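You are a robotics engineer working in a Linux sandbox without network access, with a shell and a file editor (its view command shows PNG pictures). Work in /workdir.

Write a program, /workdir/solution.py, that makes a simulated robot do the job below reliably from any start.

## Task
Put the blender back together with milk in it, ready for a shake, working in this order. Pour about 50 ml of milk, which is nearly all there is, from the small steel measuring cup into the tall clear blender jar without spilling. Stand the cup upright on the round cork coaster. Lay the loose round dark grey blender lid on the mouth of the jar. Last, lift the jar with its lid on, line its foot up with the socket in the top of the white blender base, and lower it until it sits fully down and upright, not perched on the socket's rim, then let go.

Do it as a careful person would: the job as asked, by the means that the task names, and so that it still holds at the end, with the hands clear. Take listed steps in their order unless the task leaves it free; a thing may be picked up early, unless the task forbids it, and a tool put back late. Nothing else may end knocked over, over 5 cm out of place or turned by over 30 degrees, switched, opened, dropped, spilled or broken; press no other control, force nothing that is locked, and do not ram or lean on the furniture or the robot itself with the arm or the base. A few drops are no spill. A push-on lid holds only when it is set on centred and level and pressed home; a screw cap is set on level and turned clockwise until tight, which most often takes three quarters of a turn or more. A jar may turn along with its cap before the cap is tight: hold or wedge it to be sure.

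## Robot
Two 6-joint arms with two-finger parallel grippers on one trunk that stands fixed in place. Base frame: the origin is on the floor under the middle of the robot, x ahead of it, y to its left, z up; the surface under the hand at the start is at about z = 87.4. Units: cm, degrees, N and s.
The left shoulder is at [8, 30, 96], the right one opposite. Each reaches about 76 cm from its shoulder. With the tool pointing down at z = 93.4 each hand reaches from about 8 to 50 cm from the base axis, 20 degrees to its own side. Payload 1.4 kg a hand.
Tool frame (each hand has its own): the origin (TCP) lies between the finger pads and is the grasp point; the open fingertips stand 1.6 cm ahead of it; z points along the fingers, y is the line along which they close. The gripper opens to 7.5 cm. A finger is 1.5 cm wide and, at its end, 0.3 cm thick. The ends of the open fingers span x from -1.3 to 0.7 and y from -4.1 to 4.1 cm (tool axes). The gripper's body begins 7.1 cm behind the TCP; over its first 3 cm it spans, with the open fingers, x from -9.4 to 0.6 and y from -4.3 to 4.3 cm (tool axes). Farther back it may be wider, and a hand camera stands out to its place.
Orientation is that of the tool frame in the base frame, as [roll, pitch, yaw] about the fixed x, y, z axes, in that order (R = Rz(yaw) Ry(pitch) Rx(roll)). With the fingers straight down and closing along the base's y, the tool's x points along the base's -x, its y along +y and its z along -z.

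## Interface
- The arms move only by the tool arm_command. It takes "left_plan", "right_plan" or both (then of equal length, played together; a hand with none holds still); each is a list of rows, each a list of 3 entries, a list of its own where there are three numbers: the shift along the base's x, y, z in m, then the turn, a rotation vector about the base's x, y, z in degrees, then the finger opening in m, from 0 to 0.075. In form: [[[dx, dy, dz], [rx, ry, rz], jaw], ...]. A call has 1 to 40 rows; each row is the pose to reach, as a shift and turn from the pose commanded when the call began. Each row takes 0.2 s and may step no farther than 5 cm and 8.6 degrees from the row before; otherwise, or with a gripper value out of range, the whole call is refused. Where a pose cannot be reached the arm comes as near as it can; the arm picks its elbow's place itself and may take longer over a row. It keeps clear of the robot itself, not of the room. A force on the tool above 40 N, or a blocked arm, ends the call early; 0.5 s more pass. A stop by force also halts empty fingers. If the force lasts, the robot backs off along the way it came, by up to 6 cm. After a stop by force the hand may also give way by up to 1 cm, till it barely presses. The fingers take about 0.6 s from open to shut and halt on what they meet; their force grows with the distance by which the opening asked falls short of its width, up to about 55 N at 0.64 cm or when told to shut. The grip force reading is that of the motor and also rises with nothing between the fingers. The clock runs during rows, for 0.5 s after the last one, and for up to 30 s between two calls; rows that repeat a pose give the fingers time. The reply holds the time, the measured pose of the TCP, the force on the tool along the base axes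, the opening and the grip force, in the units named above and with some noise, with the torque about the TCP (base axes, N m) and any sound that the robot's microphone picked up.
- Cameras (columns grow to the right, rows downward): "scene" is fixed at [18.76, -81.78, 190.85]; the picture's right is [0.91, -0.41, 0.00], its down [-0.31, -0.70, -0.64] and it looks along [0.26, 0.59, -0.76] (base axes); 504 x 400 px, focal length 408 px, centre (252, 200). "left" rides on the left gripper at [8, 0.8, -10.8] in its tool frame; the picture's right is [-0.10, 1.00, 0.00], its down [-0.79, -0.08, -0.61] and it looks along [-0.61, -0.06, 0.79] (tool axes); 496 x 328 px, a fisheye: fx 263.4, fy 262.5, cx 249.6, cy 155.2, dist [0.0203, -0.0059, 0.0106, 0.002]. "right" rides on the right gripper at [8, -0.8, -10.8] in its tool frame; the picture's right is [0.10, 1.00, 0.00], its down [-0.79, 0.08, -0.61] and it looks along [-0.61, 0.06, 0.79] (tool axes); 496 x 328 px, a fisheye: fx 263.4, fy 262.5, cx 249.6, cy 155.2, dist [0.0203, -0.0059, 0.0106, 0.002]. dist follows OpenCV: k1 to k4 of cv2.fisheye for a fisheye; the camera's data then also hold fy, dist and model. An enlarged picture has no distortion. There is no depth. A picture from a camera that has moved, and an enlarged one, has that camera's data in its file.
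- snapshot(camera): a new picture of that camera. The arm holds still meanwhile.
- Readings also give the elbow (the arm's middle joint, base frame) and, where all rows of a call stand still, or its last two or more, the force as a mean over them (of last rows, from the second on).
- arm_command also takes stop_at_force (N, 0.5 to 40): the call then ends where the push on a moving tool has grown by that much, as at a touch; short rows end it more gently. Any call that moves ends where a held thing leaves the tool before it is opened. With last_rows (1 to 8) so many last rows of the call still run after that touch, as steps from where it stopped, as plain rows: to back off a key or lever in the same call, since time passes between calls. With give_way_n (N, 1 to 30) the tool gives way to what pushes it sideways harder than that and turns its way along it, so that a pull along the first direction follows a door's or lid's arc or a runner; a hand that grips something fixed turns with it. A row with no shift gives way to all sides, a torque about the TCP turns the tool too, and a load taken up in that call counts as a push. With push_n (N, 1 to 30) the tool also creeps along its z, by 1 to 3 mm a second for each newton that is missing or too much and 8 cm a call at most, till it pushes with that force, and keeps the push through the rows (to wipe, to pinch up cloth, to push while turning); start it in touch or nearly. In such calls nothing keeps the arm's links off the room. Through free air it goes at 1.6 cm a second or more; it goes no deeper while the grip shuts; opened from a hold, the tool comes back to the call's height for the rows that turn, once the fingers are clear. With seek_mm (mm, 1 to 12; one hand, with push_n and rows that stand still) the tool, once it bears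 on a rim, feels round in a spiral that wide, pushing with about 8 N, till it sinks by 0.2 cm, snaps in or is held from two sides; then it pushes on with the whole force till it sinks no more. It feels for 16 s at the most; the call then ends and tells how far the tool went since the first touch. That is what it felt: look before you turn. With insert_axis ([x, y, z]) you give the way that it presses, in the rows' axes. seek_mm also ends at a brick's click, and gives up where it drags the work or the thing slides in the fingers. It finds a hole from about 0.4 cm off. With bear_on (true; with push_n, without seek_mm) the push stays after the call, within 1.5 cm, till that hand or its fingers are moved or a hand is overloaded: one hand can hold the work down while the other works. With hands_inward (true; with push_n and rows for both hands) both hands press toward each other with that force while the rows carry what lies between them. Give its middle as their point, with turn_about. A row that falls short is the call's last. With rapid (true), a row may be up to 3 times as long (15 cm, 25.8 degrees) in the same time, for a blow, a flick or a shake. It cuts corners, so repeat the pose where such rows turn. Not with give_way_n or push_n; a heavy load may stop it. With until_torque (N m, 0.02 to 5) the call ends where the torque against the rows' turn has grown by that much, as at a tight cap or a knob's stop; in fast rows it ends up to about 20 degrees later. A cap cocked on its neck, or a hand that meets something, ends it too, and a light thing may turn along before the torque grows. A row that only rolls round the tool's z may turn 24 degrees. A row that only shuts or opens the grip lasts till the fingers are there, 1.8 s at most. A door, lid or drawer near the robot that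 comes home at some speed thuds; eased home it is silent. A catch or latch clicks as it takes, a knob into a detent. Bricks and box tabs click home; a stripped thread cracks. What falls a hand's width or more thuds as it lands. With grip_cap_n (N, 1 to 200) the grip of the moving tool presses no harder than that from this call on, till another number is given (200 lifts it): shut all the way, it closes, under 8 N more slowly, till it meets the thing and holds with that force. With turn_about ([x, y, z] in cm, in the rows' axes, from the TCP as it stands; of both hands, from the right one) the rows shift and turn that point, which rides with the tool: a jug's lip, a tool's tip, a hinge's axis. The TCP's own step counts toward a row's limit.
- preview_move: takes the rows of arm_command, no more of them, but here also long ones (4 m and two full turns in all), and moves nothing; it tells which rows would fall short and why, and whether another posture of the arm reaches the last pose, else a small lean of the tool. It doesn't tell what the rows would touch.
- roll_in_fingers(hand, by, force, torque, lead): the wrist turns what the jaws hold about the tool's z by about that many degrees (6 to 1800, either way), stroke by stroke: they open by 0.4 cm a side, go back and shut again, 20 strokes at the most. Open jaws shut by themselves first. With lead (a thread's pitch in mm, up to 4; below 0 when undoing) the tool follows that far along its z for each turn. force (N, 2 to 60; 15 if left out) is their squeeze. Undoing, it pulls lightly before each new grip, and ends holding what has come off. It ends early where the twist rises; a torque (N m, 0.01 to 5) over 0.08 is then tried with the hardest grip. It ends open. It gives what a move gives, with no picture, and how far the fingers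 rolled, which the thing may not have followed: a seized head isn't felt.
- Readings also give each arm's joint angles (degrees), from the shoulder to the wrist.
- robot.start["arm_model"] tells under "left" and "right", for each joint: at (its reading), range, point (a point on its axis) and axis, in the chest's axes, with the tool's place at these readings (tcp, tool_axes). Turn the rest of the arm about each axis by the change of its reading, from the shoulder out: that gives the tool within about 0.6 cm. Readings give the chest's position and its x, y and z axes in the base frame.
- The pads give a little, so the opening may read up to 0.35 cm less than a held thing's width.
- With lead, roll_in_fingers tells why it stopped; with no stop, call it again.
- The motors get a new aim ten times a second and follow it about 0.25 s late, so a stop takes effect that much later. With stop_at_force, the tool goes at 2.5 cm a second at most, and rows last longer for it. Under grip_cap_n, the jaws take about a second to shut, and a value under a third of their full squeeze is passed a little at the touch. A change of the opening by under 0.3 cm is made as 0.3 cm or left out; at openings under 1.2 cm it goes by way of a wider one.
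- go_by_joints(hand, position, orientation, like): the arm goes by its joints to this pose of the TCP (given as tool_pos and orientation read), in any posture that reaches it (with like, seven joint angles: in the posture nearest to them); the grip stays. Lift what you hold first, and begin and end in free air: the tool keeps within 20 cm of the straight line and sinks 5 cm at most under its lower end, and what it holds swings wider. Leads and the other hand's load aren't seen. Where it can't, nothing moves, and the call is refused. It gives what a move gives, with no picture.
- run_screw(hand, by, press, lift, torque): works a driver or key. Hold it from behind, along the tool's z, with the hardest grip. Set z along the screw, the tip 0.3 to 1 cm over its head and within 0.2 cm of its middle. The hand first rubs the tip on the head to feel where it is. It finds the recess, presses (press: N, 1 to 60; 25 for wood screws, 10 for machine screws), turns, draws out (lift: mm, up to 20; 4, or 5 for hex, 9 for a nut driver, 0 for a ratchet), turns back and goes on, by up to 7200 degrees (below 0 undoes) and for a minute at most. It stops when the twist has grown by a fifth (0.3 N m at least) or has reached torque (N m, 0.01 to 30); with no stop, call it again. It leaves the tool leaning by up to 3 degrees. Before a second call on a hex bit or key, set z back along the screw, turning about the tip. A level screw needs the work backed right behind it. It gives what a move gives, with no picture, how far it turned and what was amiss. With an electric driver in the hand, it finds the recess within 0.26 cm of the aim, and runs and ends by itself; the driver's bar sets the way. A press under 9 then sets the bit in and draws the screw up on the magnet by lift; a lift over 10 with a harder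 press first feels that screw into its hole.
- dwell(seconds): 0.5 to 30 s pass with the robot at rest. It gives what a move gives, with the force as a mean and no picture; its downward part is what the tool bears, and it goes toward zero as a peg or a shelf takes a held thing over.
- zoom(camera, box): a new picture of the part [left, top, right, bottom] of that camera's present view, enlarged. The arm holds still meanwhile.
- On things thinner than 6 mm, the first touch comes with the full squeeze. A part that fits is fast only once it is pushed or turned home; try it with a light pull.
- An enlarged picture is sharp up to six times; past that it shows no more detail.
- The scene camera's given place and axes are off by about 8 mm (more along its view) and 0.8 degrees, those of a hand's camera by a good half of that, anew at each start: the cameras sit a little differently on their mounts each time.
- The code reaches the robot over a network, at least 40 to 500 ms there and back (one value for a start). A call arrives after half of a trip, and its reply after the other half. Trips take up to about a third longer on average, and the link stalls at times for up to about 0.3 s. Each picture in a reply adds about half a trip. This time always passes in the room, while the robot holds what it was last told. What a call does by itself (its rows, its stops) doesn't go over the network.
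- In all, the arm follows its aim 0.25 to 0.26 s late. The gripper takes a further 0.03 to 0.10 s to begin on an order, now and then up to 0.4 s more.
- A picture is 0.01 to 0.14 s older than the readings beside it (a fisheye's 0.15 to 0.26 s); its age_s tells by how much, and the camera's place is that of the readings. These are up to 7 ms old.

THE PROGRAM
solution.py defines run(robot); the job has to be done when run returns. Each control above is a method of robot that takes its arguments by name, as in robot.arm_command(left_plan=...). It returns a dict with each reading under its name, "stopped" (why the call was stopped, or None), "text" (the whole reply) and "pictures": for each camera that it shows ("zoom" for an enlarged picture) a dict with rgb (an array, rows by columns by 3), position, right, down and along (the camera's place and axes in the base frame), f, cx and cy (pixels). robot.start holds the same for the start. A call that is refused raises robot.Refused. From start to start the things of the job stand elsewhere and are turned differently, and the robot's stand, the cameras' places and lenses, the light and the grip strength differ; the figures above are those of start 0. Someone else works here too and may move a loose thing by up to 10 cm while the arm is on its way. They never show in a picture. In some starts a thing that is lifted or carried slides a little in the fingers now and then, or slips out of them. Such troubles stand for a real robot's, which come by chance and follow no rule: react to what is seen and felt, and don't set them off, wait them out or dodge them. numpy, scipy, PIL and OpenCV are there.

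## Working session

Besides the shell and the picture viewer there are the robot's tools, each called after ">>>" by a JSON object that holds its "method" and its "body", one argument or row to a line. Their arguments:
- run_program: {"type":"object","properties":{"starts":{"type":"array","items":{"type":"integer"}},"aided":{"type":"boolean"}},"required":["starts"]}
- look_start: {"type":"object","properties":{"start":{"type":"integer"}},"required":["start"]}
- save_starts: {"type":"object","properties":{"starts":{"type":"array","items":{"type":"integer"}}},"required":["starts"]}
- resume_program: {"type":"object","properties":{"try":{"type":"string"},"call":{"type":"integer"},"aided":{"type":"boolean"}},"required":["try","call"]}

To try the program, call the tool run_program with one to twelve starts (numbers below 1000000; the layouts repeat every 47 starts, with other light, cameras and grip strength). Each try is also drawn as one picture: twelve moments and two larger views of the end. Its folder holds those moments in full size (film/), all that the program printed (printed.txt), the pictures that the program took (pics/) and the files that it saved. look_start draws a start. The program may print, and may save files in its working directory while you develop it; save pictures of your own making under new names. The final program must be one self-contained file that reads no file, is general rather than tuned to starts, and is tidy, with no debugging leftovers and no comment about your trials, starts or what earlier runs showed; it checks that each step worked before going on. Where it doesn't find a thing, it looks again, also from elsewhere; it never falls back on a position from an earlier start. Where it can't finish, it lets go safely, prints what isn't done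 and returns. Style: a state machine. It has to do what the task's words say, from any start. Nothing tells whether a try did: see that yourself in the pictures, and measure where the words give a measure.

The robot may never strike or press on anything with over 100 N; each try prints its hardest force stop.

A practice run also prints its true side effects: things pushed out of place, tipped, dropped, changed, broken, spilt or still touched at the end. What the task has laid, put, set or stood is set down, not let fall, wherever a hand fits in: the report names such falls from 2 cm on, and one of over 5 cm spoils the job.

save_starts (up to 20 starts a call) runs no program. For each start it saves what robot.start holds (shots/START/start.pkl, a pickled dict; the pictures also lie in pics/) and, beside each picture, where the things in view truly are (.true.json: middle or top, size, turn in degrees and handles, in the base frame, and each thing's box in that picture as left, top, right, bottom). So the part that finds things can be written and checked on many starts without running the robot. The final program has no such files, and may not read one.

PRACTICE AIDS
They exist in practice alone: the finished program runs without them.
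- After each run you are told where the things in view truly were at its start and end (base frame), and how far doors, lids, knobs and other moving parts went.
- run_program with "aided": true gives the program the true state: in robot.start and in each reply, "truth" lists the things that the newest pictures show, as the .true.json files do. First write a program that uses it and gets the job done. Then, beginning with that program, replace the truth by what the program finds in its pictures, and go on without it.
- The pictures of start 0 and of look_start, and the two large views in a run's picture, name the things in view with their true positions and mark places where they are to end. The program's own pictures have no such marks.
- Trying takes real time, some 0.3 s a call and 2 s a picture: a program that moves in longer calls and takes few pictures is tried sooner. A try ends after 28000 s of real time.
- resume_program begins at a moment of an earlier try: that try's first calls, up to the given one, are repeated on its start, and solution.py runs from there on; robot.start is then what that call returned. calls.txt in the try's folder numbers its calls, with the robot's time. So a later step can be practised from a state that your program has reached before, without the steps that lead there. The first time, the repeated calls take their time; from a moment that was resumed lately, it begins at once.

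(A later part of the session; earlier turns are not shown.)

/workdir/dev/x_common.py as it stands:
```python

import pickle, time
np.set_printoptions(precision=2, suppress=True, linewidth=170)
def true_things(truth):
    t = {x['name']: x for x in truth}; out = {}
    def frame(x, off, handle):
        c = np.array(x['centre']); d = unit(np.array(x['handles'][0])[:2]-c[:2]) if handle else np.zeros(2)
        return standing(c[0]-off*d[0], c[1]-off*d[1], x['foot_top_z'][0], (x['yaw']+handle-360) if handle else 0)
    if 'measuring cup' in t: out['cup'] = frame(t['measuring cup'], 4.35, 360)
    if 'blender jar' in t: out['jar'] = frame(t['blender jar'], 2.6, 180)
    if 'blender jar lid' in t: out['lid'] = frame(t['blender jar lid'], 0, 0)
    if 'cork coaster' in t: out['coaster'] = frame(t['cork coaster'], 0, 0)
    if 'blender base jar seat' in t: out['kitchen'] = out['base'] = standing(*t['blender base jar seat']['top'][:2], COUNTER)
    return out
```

```bash
cd /workdir; cat src/p45_body.py src/p60_outlines.py
```

```text
def paced(poses, step, angle):
    """Splits a path into the rows of several calls, each starting and ending gently."""
    lengths = np.maximum(np.linalg.norm(np.diff(poses[:, :3, 3], axis=0), axis=1) / step,
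                         np.linalg.norm(turn_between(poses[:-1], poses[1:]), axis=1) / angle)
    s = np.r_[0, np.cumsum(lengths + 1e-6)]
    turning, calls = Slerp(s, Rotation.from_matrix(poses[:, :3, :3])), int(s[-1] / 24) + 1
    t = np.linspace(0, 1, int(1.5 * s[-1] / calls) + 2)[1:]
    for k in range(calls):
        at = np.minimum((k + t * t * (3 - 2 * t)) / calls, 1) * s[-1]
        yield pose(turning(at).as_matrix(), np.stack([np.interp(at, s, c) for c in poses[:, :3, 3].T], -1))


class Stopped(Trouble):
    """The robot ended a move early."""


class Arm:
    """An arm with its readings. Poses are true ones, joint angles are those that it reads.

    Its errors are the offsets of six joints, the shift of its stand and the slip of its camera mount.
    """

    ERROR_SPREAD = np.array([0.8, 0.6, 0.8, 2.5, 2.5, 3.0, 1.2, 0.3, 0.3, 0.4, 0.4, 0.5, 0.35, 0.35, 0.35])
    FRICTION_LAG = np.array([0.14, 0.25, 0.32, 0.28, 0.23, 0.28])
    LAG_PER_SAG = np.array([0, 0.17, 0.11, 0.04, 0.04, 0.04])
    STIFFNESS = np.array([80.0, 80, 80, 10, 10, 10])
    MOST_TRAIL = 4.5

    def __init__(self, robot, hand):
        self.robot, self.hand = robot, hand
        self.errors, self.lag, self.jaw = np.zeros(15), np.zeros(6), WIDE
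        self.load, self.aim_known = np.zeros(4), False
        self.read(robot.start)
        self.aim = self.meant = self.q
        self.mount = inv(forward(hand, self.q)) @ View(robot.start["pictures"][hand]).T

    def read(self, reply):
        R = Rotation.from_euler("xyz", reply[self.hand + "_orientation"], degrees=True).as_matrix()
        self.q = inverse(self.hand, pose(R, reply[self.hand + "_tool_pos"]))
        if np.isnan(self.q).any():
            self.q = np.delete(reply[self.hand + "_joint angles"], 2)
        self.width = reply[self.hand + "_gripper_width"]

    def tool(self, q=None, errors=None):
        q, e = self.q if q is None else q, self.errors if errors is None else errors
        return shifted(forward(self.hand, q + e[:6]), e[6:9])

    def camera(self, q=None, errors=None):
        return self.tool(q, errors) @ nudge(self.mount, (self.errors if errors is None else errors)[9:])

    def joints(self, T):
        return inverse(self.hand, shifted(T, -self.errors[6:9])) - self.errors[:6]

    def room(self, q):
        return np.minimum(joint_room(q), joint_room(q + self.errors[:6]) + 2)

    def balls(self, q=None, jaw=None):
        q, jaw = self.q if q is None else q, self.width if jaw is None else jaw
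        return arm_balls(self.hand, q + self.errors[:6], jaw) + np.r_[self.errors[6:9], 0]

    def gap(self, q, jaw, things, others=None):
        """Least gap of the arm from the room, the trunk, itself and the balls in others."""
        balls = self.balls(q, jaw)
        outer = balls[..., :-len(FORE_BALLS) - len(UPPER_BALLS), :]
        gaps = [room_gap(balls, things), (box_distance(outer[..., :3], TRUNK) - outer[..., 3]).min(-1),
                ball_gap(outer[..., :-len(WRIST_BALLS), :], balls[..., -len(UPPER_BALLS):, :])]
        if others is not None:
            gaps.append(ball_gap(balls, others) - 2.0)
        return np.minimum.reduce(gaps)

    def route(self, goal, things, others, rng):
        """Tool poses that take the empty hand to another posture, or None."""
        def gap_of(q):
            return np.where(joint_room(q) > room, self.gap(q, self.jaw, things, others), -99)

        room = min(joint_room(np.array([self.q, goal])).min() - 0.5, 2.0)
        states = find_route(self.q, goal, np.array([1.5, 1.5, 2, 3, 4, 6]), np.array([20, 25, 25, 25, 25, 35]),
                            gap_of, rng)
        return None if states is None else self.tool(states)

    def sag(self, q):
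        """Degrees by which each joint gives under the load (its centre times its weight, and its weight)."""
        moment = forward(self.hand, q + np.eye(7, 6, -1))[:, 2] @ self.load / 100
        return np.degrees(np.degrees(moment[1:] - moment[0]) / self.STIFFNESS)

    def _take(self, reply, aim):
        self.read(reply)
        self.aim = aim
        if reply["stopped"]:
            self.aim, self.meant, self.aim_known = self.q + self.sag(self.q), self.q, False
            raise Stopped(reply["stopped"])

    def by_joints(self, aim):
        T, self.aim_known = forward(self.hand, aim), True
        angles = Rotation.from_matrix(T[:3, :3]).as_euler("xyz", degrees=True)
        try:
            reply = self.robot.go_by_joints(hand=self.hand, position=T[:3, 3].tolist(), orientation=angles.tolist(),
                                            like=np.insert(aim, 2, 0).tolist())
        except self.robot.Refused:
            return self.by_rows([aim])
        self._take(reply, aim)

    def by_rows(self, aims):
        begin = forward(self.hand, self.aim)
        rows = through([begin] + list(forward(self.hand, aims)), 4.9, 8.5)[1:]
        plan = [[((T[:3, 3] - begin[:3, 3]) / 100).tolist(), turn_between(begin, T).tolist(), self.jaw / 100]
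                for T in rows]
        self._take(self.robot.arm_command(**{self.hand + "_plan": plan}), aims[-1])

    def _play(self, aims, expected):
        """Rows count a tool that is far behind its aim as blocked, so heavy loads go by the joints."""
        if not self.aim_known:
            self.by_joints(np.clip(self.aim, JOINT_LOW + 1, JOINT_HIGH - 1))
        aims = np.clip(aims, JOINT_LOW + 1, JOINT_HIGH - 1)
        places = forward(self.hand, np.vstack([self.aim, aims]))[:, :3, 3]
        trails = places[[0, -1]] - forward(self.hand, np.array([self.q, expected]))[:, :3, 3]
        if np.linalg.norm(trails, axis=1).max() < self.MOST_TRAIL:
            return self.by_rows(aims)
        way = np.cumsum(np.linalg.norm(np.diff(places, axis=0), axis=1))
        for share in np.linspace(0, 1, int(way[-1] / 5) + 2)[1:-1]:
            self.by_joints(aims[np.abs(way - share * way[-1]).argmin()])
        self.by_joints(aims[-1])

    def follow(self, poses, step=3.5, angle=7.0, touching=False):
        """Moves along the poses; each joint's aim leads by what friction and the load take away.

        In touch with something, it goes on from where it was meant to be, so that pressure does not build up.
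        """
        for part in paced(through([self.tool(self.meant if touching else self.q)] + list(poses)), step, angle):
            wanted, begin = self.joints(part), self.meant if touching else self.q
            if np.isnan(wanted).any():
                raise Trouble("a pose on the way is out of reach")
            rest, aims = self.aim - begin - self.lag - self.sag(begin), []
            for before, q in zip(np.vstack([begin, wanted]), wanted):
                sag = self.sag(q)
                most = self.FRICTION_LAG + self.LAG_PER_SAG * np.abs(sag)
                self.lag = np.clip(self.lag + 4 * (q - before), -most, most)
                aims.append(q + self.lag + sag + rest)
            self.meant = wanted[-1]
            self._play(aims, self.meant)

    def bear(self, weight, centre=(0, 0, 0)):
        """Takes up or gives up a load without moving."""
        bare = self.aim - self.sag(self.q)
        self.load = weight * np.r_[centre, 1.0]
        self._play(np.linspace(self.aim, bare + self.sag(self.q), 7)[1:], self.q)

    def relax(self):
        """Aims at where the arm is, so that it does not spring when the fingers open."""
        self.load, self.lag, self.meant = np.zeros(4), np.zeros(6), self.q
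        self.aim = self.aim if self.aim_known else self.q
        self._play(np.linspace(self.aim, self.q, 4)[1:], self.q)

    def miss(self, T):
        """How far the tool is from T, with a degree counted as 0.15 cm."""
        now = self.tool()
        return max(np.linalg.norm(now[:3, 3] - T[:3, 3]), 0.15 * np.linalg.norm(turn_between(now, T)))

    def settle(self, T, within=0.15):
        for _ in range(5):
            if self.miss(T) < within:
                return
            self.follow([T], 1.0, 2.5)

    def set_jaw(self, jaw):
        self.jaw = jaw
        self.by_rows([self.aim] * 3)


# ---------------------------------------------------------------- finding things by their outlines


def edge(points, thick=0.0, seen_from=(0, 0), dark=0.0, weight=1.0):
    """Rows of an outline. Each holds a place and its direction, the offset from there to the silhouette
    of a round body, two directions from which the edge shows, the side that is darker, and a weight."""
    columns = [points, unit(np.gradient(points, axis=0)), *seen_from]
    numbers = np.broadcast_arrays(thick, dark * weight, weight * (dark == 0), points[:, 0])[:3]
    return np.c_[np.hstack([np.broadcast_to(c, points.shape) for c in columns]), np.transpose(numbers)]


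def hoop(radius, z, half=0, above=0, step=0.6, **kind):
    """A level circle, or its near (1) or far (-1) half, as seen from above (1) or below (-1)."""
    n = int(2 * np.pi * radius / step)
    return edge(ring(radius, z, n), seen_from=(half * ring(1, 0, n), above * UP), **kind)


def flanks(line, radius, step=0.6, dark=0.0, **kind):
    """Both silhouettes of a round body along a line."""
    rows = along(np.c_[line, np.broadcast_to(radius, len(line))], step)
    return np.vstack([edge(rows[:, :3], s * rows[:, 3], dark=s * dark, **kind) for s in (1, -1)])


def upright_line(*heights):
    return np.outer(heights, UP)


def raised(outline, height):
    return outline + np.r_[0, 0, height, np.zeros(outline.shape[1] - 3)]


CUP_HANDLE = along([[5.0, -0.7, 5.1], [11.45, -1.0, 5.1], [12.15, -0.7, 5.1], [12.45, 0, 5.1],
                    [12.15, 0.7, 5.1], [11.45, 1.0, 5.1], [5.0, 0.7, 5.1]], 0.4)
CUP_OUTLINE = np.vstack([hoop(3.82, 5.08, half=1, thick=0.1, step=0.4), hoop(3.82, 5.08, half=-1, above=1, thick=0.1),
                         hoop(3.82, 5.08, above=1, thick=-0.09, step=0.4), hoop(3.52, 0.12, half=1),
                         flanks(upright_line(0.5, 4.7), [3.56, 3.79], 0.4)])
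FOOT_OUTLINE = np.vstack([hoop(4.76, 0, half=1, above=1, dark=1, step=0.4), flanks(upright_line(0.2, 2.2), 4.78, dark=1),
                          hoop(4.84, 3.15, half=1, weight=0.5), hoop(5.6, 4.5, half=1, weight=0.5)])
GLASS_OUTLINE = np.vstack([FOOT_OUTLINE, flanks(upright_line(5.5, 21.5), [5.84, 7.18])])
HANDLE_OUTLINE = flanks(JAR_HANDLE, TUBE, 0.4)
LID_OUTLINE = np.vstack([hoop(7.4, 1.69, half=1), hoop(7.4, 1.69, half=-1, above=1, dark=1),
                         hoop(7.3, 0.86, half=1, weight=0.5), hoop(7.3, 0.86, half=-1, above=-1, dark=-1),
                         hoop(1.98, 4.28, above=1, step=0.4), hoop(1.98, 1.76, half=1, above=1, step=0.4, weight=0.5),
                         flanks(upright_line(2.0, 4.1), KNOB, 0.4, seen_from=(0, UP))])

# For each thing the part that looks the same from all round, and the part that tells its heading.
OUTLINES = {
    "cup": (CUP_OUTLINE, edge(CUP_HANDLE)),
    "jar": (np.vstack([GLASS_OUTLINE, hoop(7.1, 22.05), hoop(4.8, 3.0, half=-1, above=1, dark=1)]), HANDLE_OUTLINE),
    "closed jar": (np.vstack([GLASS_OUTLINE, raised(LID_OUTLINE, LID_ON_JAR[2, 3])]), HANDLE_OUTLINE),
    "lid": (LID_OUTLINE, None),
    "coaster": (hoop(4.76, COASTER_TOP, step=0.4), None),
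    "base": (np.vstack([hoop(SOCKET_INNER, SOCKET_RIM), hoop(SOCKET_OUTER, SOCKET_RIM),
                        hoop(SOCKET_INNER, SOCKET_FLOOR, half=-1, above=1, weight=0.5),
                        flanks(upright_line(SOCKET_FLOOR + 0.3, SOCKET_RIM - 0.2), SOCKET_OUTER, 0.4)]), None),
}


# The least scores of these parts at which a thing counts as seen, and a ball (x, z, radius) around it.
LEAST = {"cup": (0.36, 0.30), "jar": (0.27, 0.20), "closed jar": (0.36, 0.20),
         "lid": (0.42,), "coaster": (0.5,), "base": (0.36,)}
BOUNDS = {"cup": (4, 3, 9.5), "jar": (1, 11, 15), "closed jar": (1, 12, 16),
          "lid": (0, 2, 9), "coaster": (0, 0, 7), "base": (0, 15, 8)}

# Balls that cover the parts of a thing through which nothing shows.
LID_COVER = np.vstack([np.c_[ring(5.3, 1.3, 10), np.full(10, 2.3)], [0, 0, 1.8, 3.4]])
CUP_COVER = np.vstack([np.c_[ring(2.5, 1.0, 12), np.full(12, 1.7)], [0, 0, 2.7, 4.3]])
COVERS = {"cup": CUP_COVER, "lid": LID_COVER, "jar": np.array([[0, 0, 2.2, 5.8]]),
          "closed jar": np.vstack([moved_balls(LID_ON_JAR, LID_COVER), [0, 0, 2.2, 5.8]])}
DIRECTIONS = unit(np.random.default_rng(0).normal(size=(200, 3)))


def bounds(name, T, margin=0.0):
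    x, z, radius = BOUNDS[name]
    return placed(T, [[x, 0, z]])[0], radius + margin


def silhouette(X, way, radius, eye):
    """Where the sight grazes a round body that runs along the way through X."""
    aside = np.cross(way, eye - X)
    return X + radius * aside / np.sqrt(np.maximum((aside * aside).sum(-1, keepdims=True) - radius ** 2, 1.0))


def whole(name):
    return np.vstack([part for part in OUTLINES[name] if part is not None])


class Look:
    """The direction of the edges in a view, whatever their contrast, except where balls hide them."""

    BLURS = np.array([0.6, 1.0, 1.5, 2.2, 3.3, 5.0])

    def __init__(self, view, balls=()):
        self.view, self.blurred = view, {}
        log = np.log(view.rgb.astype(np.float32) + 12)
        grey, colour = log.mean(2), cv2.GaussianBlur(log[..., 0] - log[..., 2], (0, 0), 1.0)
        fine = cv2.GaussianBlur(grey, (0, 0), 0.5) - 0.8 * cv2.GaussianBlur(grey, (0, 0), 1.5)
        slopes = [cv2.Scharr(c, -1, 1, 0) + 1j * cv2.Scharr(c, -1, 0, 1) for c in (fine, colour, grey)]
        power = np.abs(slopes[0]) ** 2 + np.abs(slopes[1]) ** 2
        either = (slopes[0] ** 2 + slopes[1] ** 2) / (power + 2 * np.median(power) + 1e-6)
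        signed = slopes[2] / np.sqrt(np.abs(slopes[2]) ** 2 + 4 * np.median(np.abs(slopes[2]) ** 2) + 1e-6)
        self.maps = np.dstack([either.real, either.imag, signed.real, signed.imag]).astype(np.float32)
        self.free = np.ones(grey.shape, np.float32)
        for *centre, radius in balls:
            sight = unit(centre - view.eye)
            if sight @ view.T[:3, 2] > 0.2:
                across = unit(np.cross(sight, view.T[:3, 0]))
                rim = centre + ring(radius, 0, 12) @ [across, np.cross(sight, across), sight]
                cv2.fillConvexPoly(self.free, view.project(rim).round().astype(np.int32), 0)

    def _lookup(self, uv, pixels):
        blur = self.BLURS[np.abs(self.BLURS - pixels).argmin()]
        if blur not in self.blurred:
            soft = cv2.GaussianBlur(self.maps, (0, 0), blur)
            self.blurred[blur] = np.pad(np.dstack([soft * self.free[..., None], self.free]), ((1, 1), (1, 1), (0, 0)))
        u, v = (np.clip(uv[..., i] + 1.5, 0, self.view.size[i] + 1).astype(int) for i in (0, 1))
        return self.blurred[blur][v, u]

    def match(self, outline, T, grain, like):
        """Summed agreement of the outline at the poses T with the edges, and the summed weight that shows.

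        Each piece counts by its length in the picture; which pieces face the camera goes by the poses in like.
        """
        view = self.view
        X, way = placed(T, outline[:, :3]), outline[:, 3:6] @ np.swapaxes(T[..., :3, :3], -1, -2)
        to_eye = ((view.eye - like[..., None, :3, 3]) @ like[..., :3, :3]) - outline[:, :3]
        far = np.linalg.norm(to_eye, axis=-1)
        facing, level = ((to_eye * outline[:, i:i + 3]).sum(-1) / far for i in (6, 9))
        shows = (facing >= 0) & ((level > 0.08) | (outline[:, 11] == 0))
        length = np.sqrt(np.maximum(1 - ((to_eye * outline[:, 3:6]).sum(-1) / far) ** 2, 0))
        length *= shows * np.minimum(np.linalg.norm(view.eye - like[..., None, :3, 3], axis=-1) / far, 1.5)
        X = silhouette(X, way, outline[:, 12:13], view.eye)
        uv = view.project(X)
        dx, dy = np.moveaxis(unit(view.project(X + 0.05 * way) - uv), -1, 0)
        c, s, gx, gy, free = np.moveaxis(self._lookup(uv, grain * view.focal[0] / far[0].mean()), -1, 0)
        dark, plain = outline[:, 13] * length, outline[:, 14] * length
        found = plain * (c * (dy * dy - dx * dx) - 2 * s * dx * dy) + dark * (gy * dx - gx * dy)
        return found.sum(-1), ((plain + np.abs(dark)) * free).sum(-1)


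def matched(looks, outline, poses, grain=0.03, like=None):
    """For each pose, the shares of an outline that lie on edges and that show; edges are blurred by grain cm."""
    sums = [np.sum([look.match(outline, some, grain, some if like is None else like[None]) for look in looks], 0)
            for some in np.array_split(poses, len(poses) // 400 + 1)]
    return np.hstack(sums) / np.abs(outline[:, 13:]).sum()


def agreement(looks, outline, poses, grain=0.03):
    """How well what shows of an outline lies on the edges at each pose, up to 1."""
    found, showing = matched(looks, outline, poses, grain)
    return found / np.maximum(showing, 0.4)


def score(looks, outline, T):
    return agreement(looks, outline, T[None])[0]


def missing(looks, name, T):
    """Whether enough of a thing's place shows, but not the thing."""
    found, showing = matched(looks, OUTLINES[name][0], T[None], 0.06)[:, 0]
    return showing > 0.3 and found < 0.45 * LEAST[name][0] * showing


def best_places(looks, outline, T, xs, ys, count=1):
    """The best distinct poses among those shifted from T over a level grid."""
    poses = shifted(T, np.dstack(np.meshgrid(xs, ys, 0.0)))
    step = xs[1] - xs[0]
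    found = agreement(looks, outline, poses.reshape(-1, 4, 4), 0.6 * step).reshape(poses.shape[:2])
    peaks = found == maximum_filter(found, int(2.5 / step))
    return poses[peaks][np.argsort(-found[peaks])[:count]]


def polish(looks, outline, T, frame, spread):
    """The best pose near T, by the cross-entropy method; spread is that of shifts and turns in the frame."""
    rng, spread, local = np.random.default_rng(0), np.asarray(spread, float), inv(frame) @ T
    mean, cov = np.zeros(6), np.eye(6)

    def poses_of(x):
        return frame @ pose(turn(x[..., 3:] * spread[3:]), x[..., :3] * spread[:3]) @ local

    for _ in range(12):
        x = rng.multivariate_normal(mean, cov, 70 * np.count_nonzero(spread))
        poses = poses_of(x)
        grain = 0.3 * placed(poses, outline[::8, :3]).std(0).mean()
        found = matched(looks, outline, poses, grain, poses_of(mean))[0] - 0.002 * (x * x) @ (spread > 0)
        best = x[np.argsort(-found)[:len(x) // 7]]
        mean, cov = best.mean(0), 0.8 * np.cov(best.T) + 0.2 * cov
    return poses_of(mean)


def fit_standing(looks, name, T, reach):
    """The pose of a standing thing within reach of T, and how sure that is: from 1 on it counts as seen."""
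    body, handle = OUTLINES[name]
    steps = np.arange(-reach, reach + 0.01, 0.15 + reach / 80)
    T = best_places(looks, body, T, steps, steps)[0]
    T = polish(looks, body, T, T, [0.15, 0.15, 0, 0, 0, 0])
    if handle is not None:
        poses = T @ standing(0, 0, 0, np.arange(0, 360, 0.7))
        T = poses[matched(looks, handle, poses, 0.08)[0].argmax()]
        T = polish(looks, whole(name), T, T, [0.05, 0.05, 0, 0, 0, 0.7])
    return T, min(score(looks, part, T) / least for part, least in zip(OUTLINES[name], LEAST[name]))


CUP_INNER, CUP_FLOOR = 3.55, 0.2


def milk_seen(looks, cup):
    """Millilitres in a standing cup, from the height at which the milk meets the far wall; None if unclear."""
    levels, arc, sums = np.arange(CUP_FLOOR - 0.1, 3.2, 0.02), edge(ring(CUP_INNER, 0, 120)[32:89]), 0
    for look in looks:
        T = polish([look], whole("cup"), cup, cup, [0.25, 0.25, 0, 0, 0, 1.0])
        poses = standing(T[0, 3], T[1, 3], T[2, 3] + levels, bearing(look.view.eye - T[:3, 3]))
        sums = sums + matched([look], arc, poses)[0] * (score([look], CUP_OUTLINE, T) > LEAST["cup"][0])
    level = np.average(levels, weights=np.exp((sums - sums.max()) / 0.02))
    return np.pi * CUP_INNER ** 2 * max(level - CUP_FLOOR, 0) if sums.max() > 0.25 else None


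def tilt_that_leaves(millilitres):
    """The tilt at which the cup holds no more than this."""
    tilts, x = np.arange(90, 20, -0.5), np.linspace(-CUP_INNER, CUP_INNER, 200)
    depth = np.maximum(CUP_HEIGHT - CUP_FLOOR - np.outer(np.tan(np.radians(tilts)), CUP_INNER - x), 0)
    return np.interp(millilitres, depth @ np.sqrt(CUP_INNER ** 2 - x * x) * 2 * (x[1] - x[0]), tilts)
```

```bash
cd /workdir; cat src/p65_plans.py src/p20_arm.py; cat dev/x_log.py dev/mk.sh; ls; ls runs 2>/dev/null | tail -20
```

```text
# ---------------------------------------------------------------- grips and plans

# T is the tool in the thing's frame, and back the way from there to where the open hand waits.
# The opening lies between the two widths while the thing is held. A cup pours toward lip.
Grip = namedtuple("Grip", "T back jaw widths cost lip", defaults=[0.0])


def jar_grips():
    """The fingers cross the handle, so that the jar's weight bears on their faces."""
    for across, depth, cost in ((58, 2.1, 1.5), (72, 2.1, 0.4), (86, 2.1, 0), (99, 1.8, 0.7), (106, 0.5, 5)):
        for side, (lean, z) in product((1, -1), ((83, 10.8), (90, 11.2), (90, 12.6), (97, 13.8), (104, 14.8))):
            T = pose(spin(1, 5.2) @ pointing(180 + side * across, lean), [9.88 + 0.091 * z, 0, z]) @ pose(p=depth * UP)
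            yield Grip(T, -(depth + 4.2) * T[:3, 2], 3.6, (1.1, 1.9), abs(lean - 93) / 20 + cost)


def cup_grips():
    """By the edges of the handle, or else by the rim, away from where it pours."""
    for lean, lip in product((-30, -15, 0, 15, 30, 42, 52, 58), (90, -90)):
        yield Grip(pose(pointing(180, lean), [7.8, 0, 4.9]), 4 * UP, 4.6, (1.3, 2.2), 0.5 * (not 0 <= lean < 55), lip)
    for place, side, lean in product((-110, -85, -60, -40, 40, 60, 85, 110), (1, -1), (25, 45)):
        T = standing(0, 0, 0, place) @ pose(pointing(90 * side, lean), [3.75, 0, CUP_HEIGHT - 0.6])
        yield Grip(T, 4.5 * UP, 3.6, (0.1, 1.2), 2.0, place + 180)


def lid_grips():
    for heading, lean in product(range(-75, 76, 25), (40, 52)):
        yield Grip(pose(pointing(heading, lean), 3.3 * UP), 3.5 * UP, 6.8, (3.4, 4.3), 0.0)


GRIPS = {"jar": list(jar_grips()), "cup": list(cup_grips()), "lid": list(lid_grips())}
GRIPS["closed jar"] = GRIPS["jar"]
HEADINGS = np.arange(0, 360, 15.0)
LIFT, MOST_TILT, DIP, MOVE_COST = 2.5, 97.0, 7.0, 4.0


def shortfall(value, least, enough):
    """Nothing where the value is enough, more as it nears the least, and infinite below that."""
    return np.where(value > least, 2 * (np.maximum(enough - value, 0) / (enough - least)) ** 2, np.inf)


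def strain(arm, chain, jaw, things):
    """How awkward it is for the tool to pass through a chain of poses (links, ..., 4, 4)."""
    q = arm.joints(np.asarray(chain))
    cost = shortfall(arm.room(q).min(0), 2, 14)
    fine = np.flatnonzero(np.isfinite(cost))
    for some in np.array_split(fine, len(fine) // 500 + 1):
        gaps = arm.gap(q.reshape(len(q), -1, 6)[:, some], jaw, things)
        cost.flat[some] += shortfall(gaps.min(0), 0.5, 2.2)
    return cost


def grip_strain(arm, grip, poses, things):
    """The strain of taking or leaving a thing at these poses."""
    T = poses @ grip.T
    chain = [T, poses @ shifted(grip.T, grip.back)]
    reaches = arm.room(arm.joints(shifted(T, LIFT * UP))) > 2
    return np.where(reaches, strain(arm, chain, grip.jaw, things) + grip.cost / 2, np.inf)


def turned(T):
    """A pose in all headings."""
    return T @ standing(0, 0, 0, HEADINGS)


def free_places(name, things):
    """Poses on the counter at which a thing may be put down."""
    x, y = np.meshgrid(COUNTER_EDGE + np.arange(7.5, 21, 4), np.arange(-12, 46, 5.0))
    poses = turned(shifted(things["kitchen"], np.c_[x.ravel(), y.ravel(), 0 * x.ravel()])[:, None]).reshape(-1, 4, 4)
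    return poses[room_gap(moved_balls(poses, SKIN[name]), without(things, name), worktop=False) > 2.0]


def pouring(jar, grip, heading, tilt):
    """The pose of the cup as it pours toward a heading, with all of it above the jar's mouth."""
    R = spin(2, heading) @ spin(1, tilt) @ spin(2, -grip.lip)
    high = JAR_HEIGHT + np.maximum(1.8, 1.4 + CUP_HEIGHT * np.cos(np.radians(tilt)))
    lip = jar[:3, 3] + spin(2, heading) @ [-1.5, 0, 0] + np.multiply.outer(high, UP)
    return pose(R, lip - R @ spin(2, grip.lip) @ [CUP_RIM, 0, CUP_HEIGHT])


def pour_strain(arm, grip, things):
    """For each heading, the strain of pouring that way."""
    cups = np.array([pouring(things["jar"], grip, HEADINGS, tilt) for tilt in (0, 35, 70, MOST_TILT)])
    clear = room_gap(moved_balls(cups, SKIN["cup"]), without(things, "cup")).min(0) > 0.6
    return np.where(clear, strain(arm, cups @ grip.T, grip.widths[1], without(things, "cup")), np.inf)


def coaster_places(things):
    return turned(shifted(things["coaster"], COASTER_TOP * UP))


def coaster_strain(arm, grip, things):
    """For each heading, the strain of standing the cup on the coaster."""
    places, others = coaster_places(things), without(things, "cup", "coaster")
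    clear = room_gap(moved_balls(places, SKIN["cup"]), others) > 0.4
    return np.where(clear, grip_strain(arm, grip, places, others), np.inf)


def lid_places(jars):
    return turned((jars @ LID_ON_JAR)[..., None, :, :])


def lid_strain(arm, grip, things, jars):
    """For each pose of the jar and each heading, the strain of laying the lid on it."""
    places = lid_places(jars)
    chain = [places @ grip.T, places @ shifted(grip.T, grip.back), dipping(arm, places, 0, 0, 1.5) @ grip.T]
    return strain(arm, chain, grip.jaw, without(things, "lid", "jar"))


def lid_strain_at(arms, things, jars):
    """For each pose of the jar, the least strain of laying the lid on it."""
    spots, index = np.unique(jars[:, :3, 3].round(2), axis=0, return_inverse=True)
    costs = [lid_strain(arm, grip, things, pose(p=spots)).min(-1) for arm in arms for grip in GRIPS["lid"][:2]]
    return np.min(costs, 0)[index.ravel()]


def seat_places(things):
    return turned(shifted(things["base"], SOCKET_FLOOR * UP))


def dipping(arm, seats, ahead, aside, height, dip=DIP):
    """The pose of a round thing with its edge dipped on the side of the arm, shifted from its seat."""
    away = spin(2, bearing(seats[..., :3, 3] - arm_root(arm.hand)))
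    R = away @ spin(1, -dip) @ inv(away) @ seats[..., :3, :3]
    return pose(R, seats[..., :3, 3] + away @ [ahead, aside, height])


def seat_strain(arm, grip, things, eye):
    """For each heading, the strain of seating the jar; the arm should not hide the socket from the eye."""
    seats = seat_places(things)
    chain = [seats @ shifted(grip.T, d) for d in (0 * UP, (SOCKET_DEPTH + LIFT) * UP, grip.back)]
    chain.append(dipping(arm, seats, 0, 0, SOCKET_DEPTH / 2) @ grip.T)
    cost = strain(arm, chain, grip.jaw, without(things, "jar", "closed jar", "lid"))
    rim = placed(things["base"], ring(SOCKET_OUTER, SOCKET_RIM, 16))
    for i in np.flatnonzero(np.isfinite(cost)):
        cost[i] += 1.5 * hidden(eye, rim, arm.balls(arm.joints(chain[1][i]), 1.5)).mean()
    return cost


def easiest(costs):
    """The index of the cheapest heading, with cheap neighbours preferred."""
    if not np.isfinite(costs.min()):
        raise Trouble("the goal is out of reach with this grip")
    return (costs + (np.roll(costs, 1).clip(0, 3) + np.roll(costs, -1).clip(0, 3)) / 4).argmin()


Move = namedtuple("Move", "cost arm grip place")


def plan_move(name, T, arms, things, finish_with, finish_from, usable):
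    """The first grip of the cheapest way to a goal, and the place for the thing if it must be put down.

    finish_with(arm, grip) is the cost of finishing with that grip, finish_from(poses) that of the pose
    from which the thing is taken for the last time, and usable(arm, grip) the cost of beginning with a grip.
    """
    pairs = list(product(arms, GRIPS[name]))
    now, finish = (np.array([cost(arm, grip) for arm, grip in pairs]) for cost in (usable, finish_with))
    direct = now + finish + finish_from(T[None])[0]
    best = Move(direct.min(), *pairs[direct.argmin()], None)
    places = free_places(name, things)
    if best.cost < MOVE_COST + 1 or not len(places):
        return best
    table = np.array([grip_strain(arm, grip, places, without(things, name)) for arm, grip in pairs])
    left = (table + finish[:, None]).min(0) + finish_from(places)
    for _ in range(3):
        left = np.minimum(left, MOVE_COST + (table + (table + left).min(1, keepdims=True)).min(0))
    total = now[:, None] + MOVE_COST + table + left + apart(places, T) / 40
    i, k = np.unravel_index(total.argmin(), total.shape)
    return best if best.cost <= total[i, k] else Move(total[i, k], *pairs[i], places[k])


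# ---------------------------------------------------------------- the arms

SIDE = {"left": 1.0, "right": -1.0}
OTHER = {"left": "right", "right": "left"}
UPPER_ARM, FOREARM, FOREARM_BEND, WRIST = 26.40, 25.22, 13.77, 7.41
TOOL = np.array([4.41, 0.0, 16.62])
JOINT_LOW = np.array([-148.0, -88, 2, -88, 2, -118])
JOINT_HIGH = np.array([173.0, 118, 175, 88, 178, 118])
PARKED = np.array([-60.0, -35, 125, 68, 90, 0])
WIDE = 7.5


def arm_root(hand):
    return np.array([6.0, 30.0 * SIDE[hand], 96.0])


def link_frames(hand, q):
    """Frames of upper arm, forearm, wrist and tool for joint angles (..., 6)."""
    s, q = SIDE[hand], np.asarray(q, float)
    swing = spin(2, -s * q[..., 0])
    upper = pose(swing @ spin(1, q[..., 1]), arm_root(hand) + 2 * swing[..., 0])
    fore = upper @ pose(spin(1, q[..., 2]), UPPER_ARM * UP)
    wrist = fore @ pose(spin(1, q[..., 3]), spin(1, -FOREARM_BEND) @ (FOREARM * UP))
    flange = pose(spin(0, s * (90 - q[..., 4])) @ spin(2, -s * q[..., 5]), WRIST * UP)
    return upper, fore, wrist, wrist @ flange @ pose(p=TOOL)


def forward(hand, q):
    return link_frames(hand, q)[3]


def inverse(hand, T):
    """Joint angles (elbow up) for tool poses; NaN where the arm is too short."""
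    s, R = SIDE[hand], T[..., :3, :3]
    w = T[..., :3, 3] - R @ TOOL - arm_root(hand)
    swing = bearing(w)
    M = spin(2, -swing) @ R
    pitch = (np.arctan2(M[..., 0, 2], M[..., 2, 2]) + 0.5) % (2 * np.pi) - 0.5
    N = spin(1, -np.degrees(pitch)) @ M
    yaw = np.degrees(np.arctan2(-N[..., 1, 2], N[..., 2, 2]))
    roll = np.degrees(np.arctan2(-N[..., 0, 1], N[..., 0, 0]))
    out = np.hypot(w[..., 0], w[..., 1]) - 2 - WRIST * np.sin(pitch)
    high = w[..., 2] - WRIST * np.cos(pitch)
    c = (out ** 2 + high ** 2 - UPPER_ARM ** 2 - FOREARM ** 2) / (2 * UPPER_ARM * FOREARM)
    bend = np.arccos(np.where(np.abs(c) <= 1, c, np.nan))
    inner = np.arctan2(FOREARM * np.sin(bend), UPPER_ARM + FOREARM * np.cos(bend))
    shoulder = np.degrees(np.arctan2(out, high) - inner)
    elbow = np.degrees(bend) + FOREARM_BEND
    return np.stack([-s * swing, shoulder, elbow, np.degrees(pitch) - shoulder - elbow,
                     90 - s * yaw, -s * roll], -1)


def joint_room(q):
    """Degrees to the nearest joint stop, stretched elbow or wrist lock, with some kept back to bear a load."""
    low = JOINT_LOW + [0, 0, 32, 8, 5, 0]
    high = JOINT_HIGH - [0, 0, 0, 0, 5, 0]
    return np.nan_to_num(np.minimum(q - low, high - q).min(-1), nan=-99.0)


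# Balls (x, y, z, radius) that cover each link in its own frame.
UPPER_BALLS = np.array([[0, 0, z, 4.0] for z in (9, 14, 19)] + [[0, 0, 26.4, 5.5]])
FORE_BALLS = np.array([[-6, 0, z, 4.2] for z in (2, 7, 12, 16, 20)])
WRIST_BALLS = np.array([[0, 0, 0, 4.4], [-5.2, 0, 7, 4.2], [-7.6, 0, 7, 4.5], [-5, 0, 3, 3.4]])
PALM_BALLS = np.array(
    [[-4.4, 0, z, 3.4] for z in (-18, -15.5, -13, -10.5)]
    + [[x, y, -7.6, 1.6] for x in (-8.4, -4.4, -0.4) for y in (-3.2, 0, 3.2)]
    + [[-8.6, 0, -9.3, 2.0]] + [[x, 0, -12.3, 1.1] for x in (0.5, 2.5, 4.5, 6.5)])
FINGER_BALLS = np.array(
    [[0.3, 0.15, 1.2, 0.4], [-0.8, 0.15, 1.1, 0.4], [0.3, 0.2, 0.1, 0.45], [-1.2, 0.2, 0.0, 0.45],
     [0.2, 0.3, -1.0, 0.55], [-1.7, 0.3, -1.1, 0.55], [0.0, 0.4, -2.2, 0.7], [-2.4, 0.4, -2.3, 0.7],
     [-0.2, 0.7, -3.6, 0.9], [-3.6, 0.6, -3.6, 0.9], [-0.3, 1.1, -5.1, 1.1], [0.0, 1.7, -6.3, 0.9],
     [-3.0, 1.0, -5.5, 1.3], [-5.5, 0.8, -5.0, 1.1], [-7.8, 0.8, -6.0, 1.1]])
FINGER_BALLS = np.vstack([FINGER_BALLS, FINGER_BALLS * [1, -1, 1, 1]])


def moved_balls(T, balls):
    centres = placed(T, balls[:, :3])
    return np.concatenate([centres, np.broadcast_to(balls[:, 3:], centres.shape[:-1] + (1,))], -1)


def hand_balls(hand, jaw):
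    fingers = FINGER_BALLS + np.sign(FINGER_BALLS[:, 1:2]) * [0, jaw / 2, 0, 0]
    return np.vstack([fingers, PALM_BALLS, [8.7, 0.8 * SIDE[hand], -11.9, 1.8]])


def arm_balls(hand, q, jaw):
    """All balls of an arm; those of the fingers come first."""
    upper, fore, wrist, tool = link_frames(hand, q)
    return np.concatenate([moved_balls(tool, hand_balls(hand, jaw)), moved_balls(wrist, WRIST_BALLS),
                           moved_balls(fore, FORE_BALLS), moved_balls(upper, UPPER_BALLS)], -2)



import pickle, time, os
np.set_printoptions(precision=2, suppress=True, linewidth=170)
LOG=open('log.txt','w'); DUMP=[]; CLOCK=[0,0]; T0=time.time(); PICS=[0]
def log(*a): print('%4.0f #%d'%tuple(CLOCK),*a,file=LOG,flush=True)
_print=print
def print(*a,**k):
    _print(*a,**k)
    if 'file' not in k: log('PRINT',*a)
def fmt(T): return '(%.2f,%.2f,%.2f h%.1f t%.1f)'%(*T[:3,3],heading_of(T),tilt_of(T))
class Spy:
    def __init__(s, robot): s.r=robot; s.start=robot.start; s.Refused=robot.Refused; s.truth={x['name']:x for x in robot.start.get('truth',[])}
    def __getattr__(s, k):
        def f(**kw):
            r=getattr(s.r,k)(**kw); CLOCK[1]+=1; PICS[0]+=k in('zoom','snapshot')
            if 'time_s' in r: CLOCK[0]=r['time_s']
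            if r.get('stopped'): log('STOPPED',k,r['stopped'])
            for line in r.get('text','').split('\n'):
                if 'sound' in line.lower() or 'hear' in line.lower(): log('SOUND',line[:200])
            for x in r.get('truth',[]): s.truth[x['name']]=x
            return r
        return f
NAMES={'jar':'blender jar','closed jar':'blender jar','cup':'measuring cup','lid':'blender jar lid','coaster':'cork coaster','base':'blender base jar seat'}
def tru(name):
    x=JOB.robot.truth.get(NAMES[name])
    return '' if not x else 'TRUE %s y%s t%s z%s'%(x.get('centre',x.get('top')),x.get('yaw'),x.get('tilt'),x.get('foot_top_z',[0])[0])
def dump(kind,name,looks,T):
    views=[dict({k:v for k,v in l.view.__dict__.items() if k!='grey'},free=np.packbits(l.free>0)) for l in looks]
    pickle.dump(dict(kind=kind,name=name,views=views,T=T,truth=dict(JOB.robot.truth),things=dict(JOB.things),tool=[a.tool() for a in JOB.arms]),open('look%03d.pkl'%len(DUMP),'wb')); DUMP.append(kind); return 'L%d'%(len(DUMP)-1)
def each(looks,o,T): return np.array([score([l],o,T) for l in looks])
def wrap(cls,name,before=None,after=None):
    f=getattr(cls,name)
    def g(self,*a,**k):
        if before: before(self,*a,**k)
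        r=f(self,*a,**k)
        if after: after(self,r,*a,**k)
        return r
    g.__name__=name; setattr(cls,name,g)
_fit=fit_standing
def fit_standing(looks,name,T,reach):
    F,sure=_fit(looks,name,T,reach)
    if reach!=0.5: log('fit',name,fmt(F),'d',(F-T)[:2,3],'sure %.2f'%sure,*[each(looks,o,F) for o in OUTLINES[name] if o is not None],tru(name),dump('fit',name,looks,F))
    return F,sure
_looks=Body.looks
def looks_(self,*a,**k):
    self.last_looks=_looks(self,*a,**k); return self.last_looks
Body.looks=looks_
def b_held(self,*a): self.before=self.held_pose()
def a_held(self,r,*a):
    T=self.held_pose(); n=self.held.name; L=self.last_looks
    log('held',n,fmt(T),'d',(T-self.before)[:3,3],turn_between(self.before,T).round(1),each(L,whole(n),T),'w',self.held.arm.width,tru(n),dump('held',n,L,T))
wrap(Hands,'see_held',b_held,a_held)
def b_ref(self,n,**k): self.before=self.things[n]
for _k in('refine','see_askew'): wrap(Body,_k,b_ref,lambda s,r,n,_k=_k,**k: log(_k,n,bool(r),fmt(s.things[n]),'d',(s.things[n]-s.before)[:3,3],each(s.last_looks,OUTLINES[n][0],s.things[n]),tru(n),dump(_k,n,s.last_looks,s.things[n])))
_missing=missing
def missing(looks,n,T):
    r=_missing(looks,n,T)
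    if r: log('missing?',n,matched(looks,OUTLINES[n][0],T[None],0.06)[:,0],tru(n),dump('missing',n,looks,T))
    return r
def gname(name,g):
    if 'jar' in name: return 'b%.0f/l%.0f/z%.0f'%(wrapped(bearing(g.T[:3,2])-180),np.degrees(np.arccos(-g.T[2,2])),g.T[2,3])
    return ('rim' if g.cost>=2 else 'hdl')+'%.0f'%np.degrees(np.arccos(-g.T[2,2]))
wrap(Hands,'plan',None,lambda s,m,n,*a: log('plan',n,'%.1f'%m.cost,m.arm.hand,gname(n,m.grip),None if m.place is None else fmt(m.place)))
wrap(Hands,'lower',None,lambda s,r,T: log('lowered',(s.held_pose()-T)[:3,3]))
wrap(Arm,'set_jaw',None,lambda s,r,j: j or log('closed',s.width))
def b_sock(s,a): s.before=a.errors.copy()
wrap(Job,'post_at_socket',b_sock,lambda s,r,a: log('helper',bool(r),(a.errors-s.before)[6:9],'eye',a.camera()[:3,3].round(),'base',fmt(s.things['base']),each(s.last_looks,whole('base'),s.things['base']),dump('base','base',s.last_looks,s.things['base'])))
wrap(Job,'calibrate',None,lambda s,r: [log('cal',a.hand,len(s.sightings[a.hand]),a.errors.round(1)) for a in s.arms])
wrap(Job,'measure_milk',None,lambda s,r: log('milk %.1f'%r,[round(float(milk_seen([l],s.things['cup']) or -1),1) for l in s.last_looks],dump('milk','cup',s.last_looks,s.things['cup'])))
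def save_job(self,name):
    d={k:v for k,v in self.__dict__.items() if k not in('survey','robot','arms','counter','sightings','held','way_out','failed_grips','last_looks','scene')}
    d['_arms']=[{k:v for k,v in a.__dict__.items() if k!='robot'} for a in self.arms]; d['_views']=[self.scene.__dict__]
    h=self.held; d['_held']=h and (h.name,self.arms.index(h.arm),[g is h.grip for g in GRIPS[h.name]].index(True),h.T); d['_state']=name; d['_clock']=list(CLOCK)
    pickle.dump(d,open('state%d.pkl'%CLOCK[1],'wb'))
def enter(name):
    def f(self):
        if self.calibrated and name not in('recover','give_up'): self.arms[0].by_rows([self.arms[0].aim]); save_job(self,name)
        log('==',name,'real %.0f cpu %.0f pics %d'%(time.time()-T0,time.process_time(),PICS[0]))
    return f
for n in 'survey calibrate take_cup pour stand_cup check_milk place_jar take_lid lay_lid take_jar seat_jar inspect recover free_hand give_up'.split(): wrap(Job,n,enter(n))
RESUME=None
def run(robot):
    global JOB
    spy=Spy(robot)
    if not RESUME: JOB=Job(spy); return JOB.run()
    d=pickle.load(open(RESUME,'rb')); JOB=Job(spy) if 0 else Job.__new__(Job); JOB.robot=spy
    def made(cls,x): o=cls.__new__(cls); o.__dict__.update(x); return o
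    JOB.arms=[made(Arm,dict(a,robot=spy)) for a in d.pop('_arms')]; JOB.scene=made(View,d.pop('_views')[0])
    h=d.pop('_held'); JOB.held=h and Held(h[0],JOB.arms[h[1]],GRIPS[h[0]][h[2]],h[3]); JOB.way_out=None; JOB.failed_grips=[]
    state=d.pop('_state'); CLOCK[:]=d.pop('_clock'); JOB.__dict__.update(d); JOB.survey=getattr(JOB,state); JOB.run()
#!/bin/bash
cd /workdir; cat src/p*.py dev/x_log.py > solution.py; [ -n "$1" ] && echo "RESUME='/workdir/runs/$1'" >> solution.py; [ -n "$2" ] && cat dev/$2 >> solution.py; python -m py_compile solution.py
__pycache__
dev
pics
runs
shots
solution.py
src
start0
039_start3
039_start4
039_start6
039_start7
039_start9
040_start3
041_start16
042_start16
043_start18
043_start19
043_start20
043_start21
043_start22
043_start25
043_start26
043_start27
043_start28
043_start29
043_start30
043_start31
```

```bash
cd /workdir/dev; cat lib.py sl.py ed.py; cut -c1-200 ../runs/043_start21/log.txt | tail -50 | head -30
```

```text
import glob, sys, pickle, json, os, time
exec(''.join(open(f).read() for f in sorted(glob.glob('/workdir/src/p*.py'))), globals())
np.set_printoptions(precision=2, suppress=True, linewidth=170)
def load(s): return pickle.load(open(f'/workdir/shots/{s}/start.pkl','rb'))
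def truth(s): return {x['name']:x for x in json.load(open(f'/workdir/shots/{s}/pics/000_scene.true.json'))['things']}
def tile(ims,n,path='/workdir/dev/a.png'):
    ims=list(ims); h=max(i.shape[0] for i in ims); w=max(i.shape[1] for i in ims)
    ims=[np.dstack([i]*3) if i.ndim==2 else i for i in ims]
    ims=[cv2.copyMakeBorder(i,0,h-i.shape[0],0,w-i.shape[1],0) for i in ims]
    while len(ims)%n: ims.append(ims[0]*0)
    cv2.imwrite(path,np.vstack([np.hstack(ims[i:i+n]) for i in range(0,len(ims),n)])[...,::-1])
def mkview(d):
    v=View.__new__(View); v.__dict__.update(d); return v
def data(s,run='029'):
    d=pickle.load(open(f'/workdir/runs/{run}_start{s}/data.pkl','rb')); return d['th'],[mkview(x) for x in d['strips']],{k:mkview(x) for k,x in d['views'].items()}
SS=[0,2,5,8,11,12,17,19,23,27,31,38]
def small(im,f): return cv2.resize(im,None,fx=f,fy=f,interpolation=cv2.INTER_AREA)
def draw(view,outline,T,f=2,col=(255,0,0),im=None):
    im=cv2.resize(view.rgb,None,fx=f,fy=f,interpolation=cv2.INTER_CUBIC) if im is None else im
    X=placed(T,outline[:,:3]); way=outline[:,3:6]@T[:3,:3].T; te=(view.eye-T[:3,3])@T[:3,:3]-outline[:,:3]
    sh=((te*outline[:,6:9]).sum(-1)>=0)&((te*outline[:,9:12]).sum(-1)>=0); X=silhouette(X,way,outline[:,12:13],view.eye)
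    for u,v in (view.project(X)[sh]+0.5)*f-0.5: cv2.circle(im,(int(u*16),int(v*16)),12,col,-1,cv2.LINE_AA,4)
    return im
exec(open('/workdir/dev/x_common.py').read())
class FakeRobot:
    def __init__(s,start): s.start=start
def layout(s):
    st=load(s); arms=[Arm(FakeRobot(st),h) for h in ('right','left')]
    return true_things(json.load(open(f'/workdir/shots/{s}/pics/000_scene.true.json'))['things']),arms,np.array(st['pictures']['scene']['position'])
def fmt(T): return '(%.0f,%.0f,%.0f)'%(T[0,3],T[1,3],heading_of(T))
def gname(name,g):
    if name=='jar': return 'b%.0f/l%.0f/z%.0f'%(wrapped(bearing(g.T[:3,2])-180),np.degrees(np.arccos(-g.T[2,2])),g.T[2,3])
    return ('rim' if g.cost>=2 else 'hdl')+'%.0f'%np.degrees(np.arccos(-g.T[2,2]))
def getlook(run,i):
    d=pickle.load(open(f'/workdir/runs/{run}/look{i:03d}.pkl','rb')); d['looks']=[]
    for x in d['views']:
        v=mkview(x); l=Look(v); l.free=(x['free'] if x['free'].ndim==2 else np.unpackbits(x['free'])[:l.free.size].reshape(l.free.shape)).astype(np.float32); d['looks'].append(l)
    return d
def overlay(l,o,T,f=1.3,im=None,col=(255,0,0)):
    if im is None:
        im=l.view.rgb.copy(); im[l.free==0,2]=np.minimum(im[l.free==0,2].astype(int)+50,255); im=cv2.resize(im,None,fx=f,fy=f,interpolation=cv2.INTER_CUBIC)
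    return draw(l.view,o,T,f,col,im)
def getjob(path):
    d=pickle.load(open('/workdir/runs/'+path,'rb')); J=Job.__new__(Job); J.robot=None
    def made(cls,x): o=cls.__new__(cls); o.__dict__.update(x); return o
    J.arms=[made(Arm,dict(a,robot=None)) for a in d.pop('_arms')]; J.scene,*J.strips=[made(View,v) for v in d.pop('_views')]
    h=d.pop('_held'); J.held=h and Held(h[0],J.arms[h[1]],GRIPS[h[0]][min(h[2],len(GRIPS[h[0]])-1)],h[3]); J.way_out=None; J.failed_grips=[]; J.__dict__.update(d); return J
from lib import *
ims=[]
for a in sys.argv[3:]:
    i,_,k=a.partition(':'); d=getlook(sys.argv[1],int(i))
    for j,l in enumerate(d['looks']):
        if k=='' or int(k)==j: ims.append(overlay(l,whole(d['name']),d['T'])); cv2.putText(ims[-1],i,(5,20),0,.7,(0,255,0),2)
tile(ims,int(sys.argv[2]))
def edit(f,*pairs):
    p='/workdir/src/'+f if not f.startswith('/') else f; s=open(p).read()
    for a,b in pairs:
        if s.count(a)!=1: print('MISS',f,s.count(a),a[:70]); continue
        s=s.replace(a,b)
    open(p,'w').write(s)
def between(f,a,b,new):
    p='/workdir/src/'+f; s=open(p).read(); i=s.index(a); j=s.index(b,i) if b else len(s); open(p,'w').write(s[:i]+new+s[j:])
 796 #462 refine closed jar False (76.97,-16.50,104.90 h-135.9 t0.0) d [0. 0. 0.] [0.1] TRUE [74.5, -18.3, 115.9] y45.0 t0 z104.9 L119
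 796 #463 see_askew closed jar False (76.97,-16.50,104.90 h-135.9 t0.0) d [0. 0. 0.] [0.08] TRUE [74.5, -18.3, 115.9] y45.0 t0 z104.9 L120
 796 #464 refine closed jar False (76.97,-16.50,104.90 h-135.9 t0.0) d [0. 0. 0.] [0.08] TRUE [74.5, -18.3, 115.9] y45.0 t0 z104.9 L121
 796 #465 see_askew closed jar False (76.97,-16.50,104.90 h-135.9 t0.0) d [0. 0. 0.] [0.09] TRUE [74.5, -18.3, 115.9] y45.0 t0 z104.9 L122
 796 #469 fit closed jar (29.83,27.72,91.40 h-127.1 t0.0) d [0.22 0.2 ] sure 0.64 [0.23] [0.28] TRUE [74.5, -18.3, 115.9] y45.0 t0 z104.9 L123
 796 #470 fit closed jar (71.92,16.20,91.40 h-40.1 t0.0) d [-0.04  0.16] sure 0.47 [0.17] [0.17] TRUE [74.5, -18.3, 115.9] y45.0 t0 z104.9 L124
 796 #471 fit closed jar (32.01,-9.99,91.40 h-133.2 t0.0) d [ 0.02 -0.  ] sure 0.54 [0.2] [0.32] TRUE [74.5, -18.3, 115.9] y45.0 t0 z104.9 L125
 796 #471 PRINT take_jar: the closed jar is not to be found
 796 #471 == recover real 1543 cpu 439 pics 291
 830 #473 == take_jar real 1545 cpu 439 pics 292
 830 #474 refine closed jar False (76.97,-16.50,104.90 h-135.9 t0.0) d [0. 0. 0.] [0.08] TRUE [74.5, -18.3, 115.9] y45.0 t0 z104.9 L126
 830 #475 see_askew closed jar False (76.97,-16.50,104.90 h-135.9 t0.0) d [0. 0. 0.] [0.09] TRUE [74.5, -18.3, 115.9] y45.0 t0 z104.9 L127
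 830 #476 refine closed jar False (76.97,-16.50,104.90 h-135.9 t0.0) d [0. 0. 0.] [0.09] TRUE [74.5, -18.3, 115.9] y45.0 t0 z104.9 L128
 830 #477 see_askew closed jar False (76.97,-16.50,104.90 h-135.9 t0.0) d [0. 0. 0.] [0.1] TRUE [74.5, -18.3, 115.9] y45.0 t0 z104.9 L129
 830 #481 fit closed jar (29.81,27.66,91.40 h-127.6 t0.0) d [0.19 0.01] sure 0.63 [0.23] [0.28] TRUE [74.5, -18.3, 115.9] y45.0 t0 z104.9 L130
 830 #482 fit closed jar (71.90,16.21,91.40 h-40.4 t0.0) d [-0.06  0.17] sure 0.52 [0.19] [0.17] TRUE [74.5, -18.3, 115.9] y45.0 t0 z104.9 L131
 830 #483 fit closed jar (31.81,-10.13,91.40 h-131.9 t0.0) d [-0.15  0.02] sure 0.54 [0.2] [0.35] TRUE [74.5, -18.3, 115.9] y45.0 t0 z104.9 L132
 830 #483 PRINT take_jar: the closed jar is not to be found
 830 #483 == recover real 1610 cpu 472 pics 302
 866 #485 == take_jar real 1612 cpu 472 pics 303
 866 #486 refine closed jar False (76.97,-16.50,104.90 h-135.9 t0.0) d [0. 0. 0.] [0.1] TRUE [74.5, -18.3, 115.9] y45.0 t0 z104.9 L133
 866 #487 see_askew closed jar False (76.97,-16.50,104.90 h-135.9 t0.0) d [0. 0. 0.] [0.1] TRUE [74.5, -18.3, 115.9] y45.0 t0 z104.9 L134
 866 #488 refine closed jar False (76.97,-16.50,104.90 h-135.9 t0.0) d [0. 0. 0.] [0.09] TRUE [74.5, -18.3, 115.9] y45.0 t0 z104.9 L135
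 866 #489 see_askew closed jar False (76.97,-16.50,104.90 h-135.9 t0.0) d [0. 0. 0.] [0.09] TRUE [74.5, -18.3, 115.9] y45.0 t0 z104.9 L136
 866 #493 fit closed jar (29.83,27.71,91.40 h-127.2 t0.0) d [-0.08  0.09] sure 0.64 [0.23] [0.3] TRUE [74.5, -18.3, 115.9] y45.0 t0 z104.9 L137
 866 #494 fit closed jar (71.91,16.21,91.40 h-40.4 t0.0) d [-0.06  0.17] sure 0.50 [0.18] [0.17] TRUE [74.5, -18.3, 115.9] y45.0 t0 z104.9 L138
 866 #495 fit closed jar (31.85,-10.11,91.40 h-132.8 t0.0) d [-0.1  -0.09] sure 0.56 [0.2] [0.29] TRUE [74.5, -18.3, 115.9] y45.0 t0 z104.9 L139
 866 #495 PRINT take_jar: the closed jar is not to be found
 866 #495 == recover real 1668 cpu 503 pics 313
 901 #497 == take_jar real 1670 cpu 503 pics 314
```

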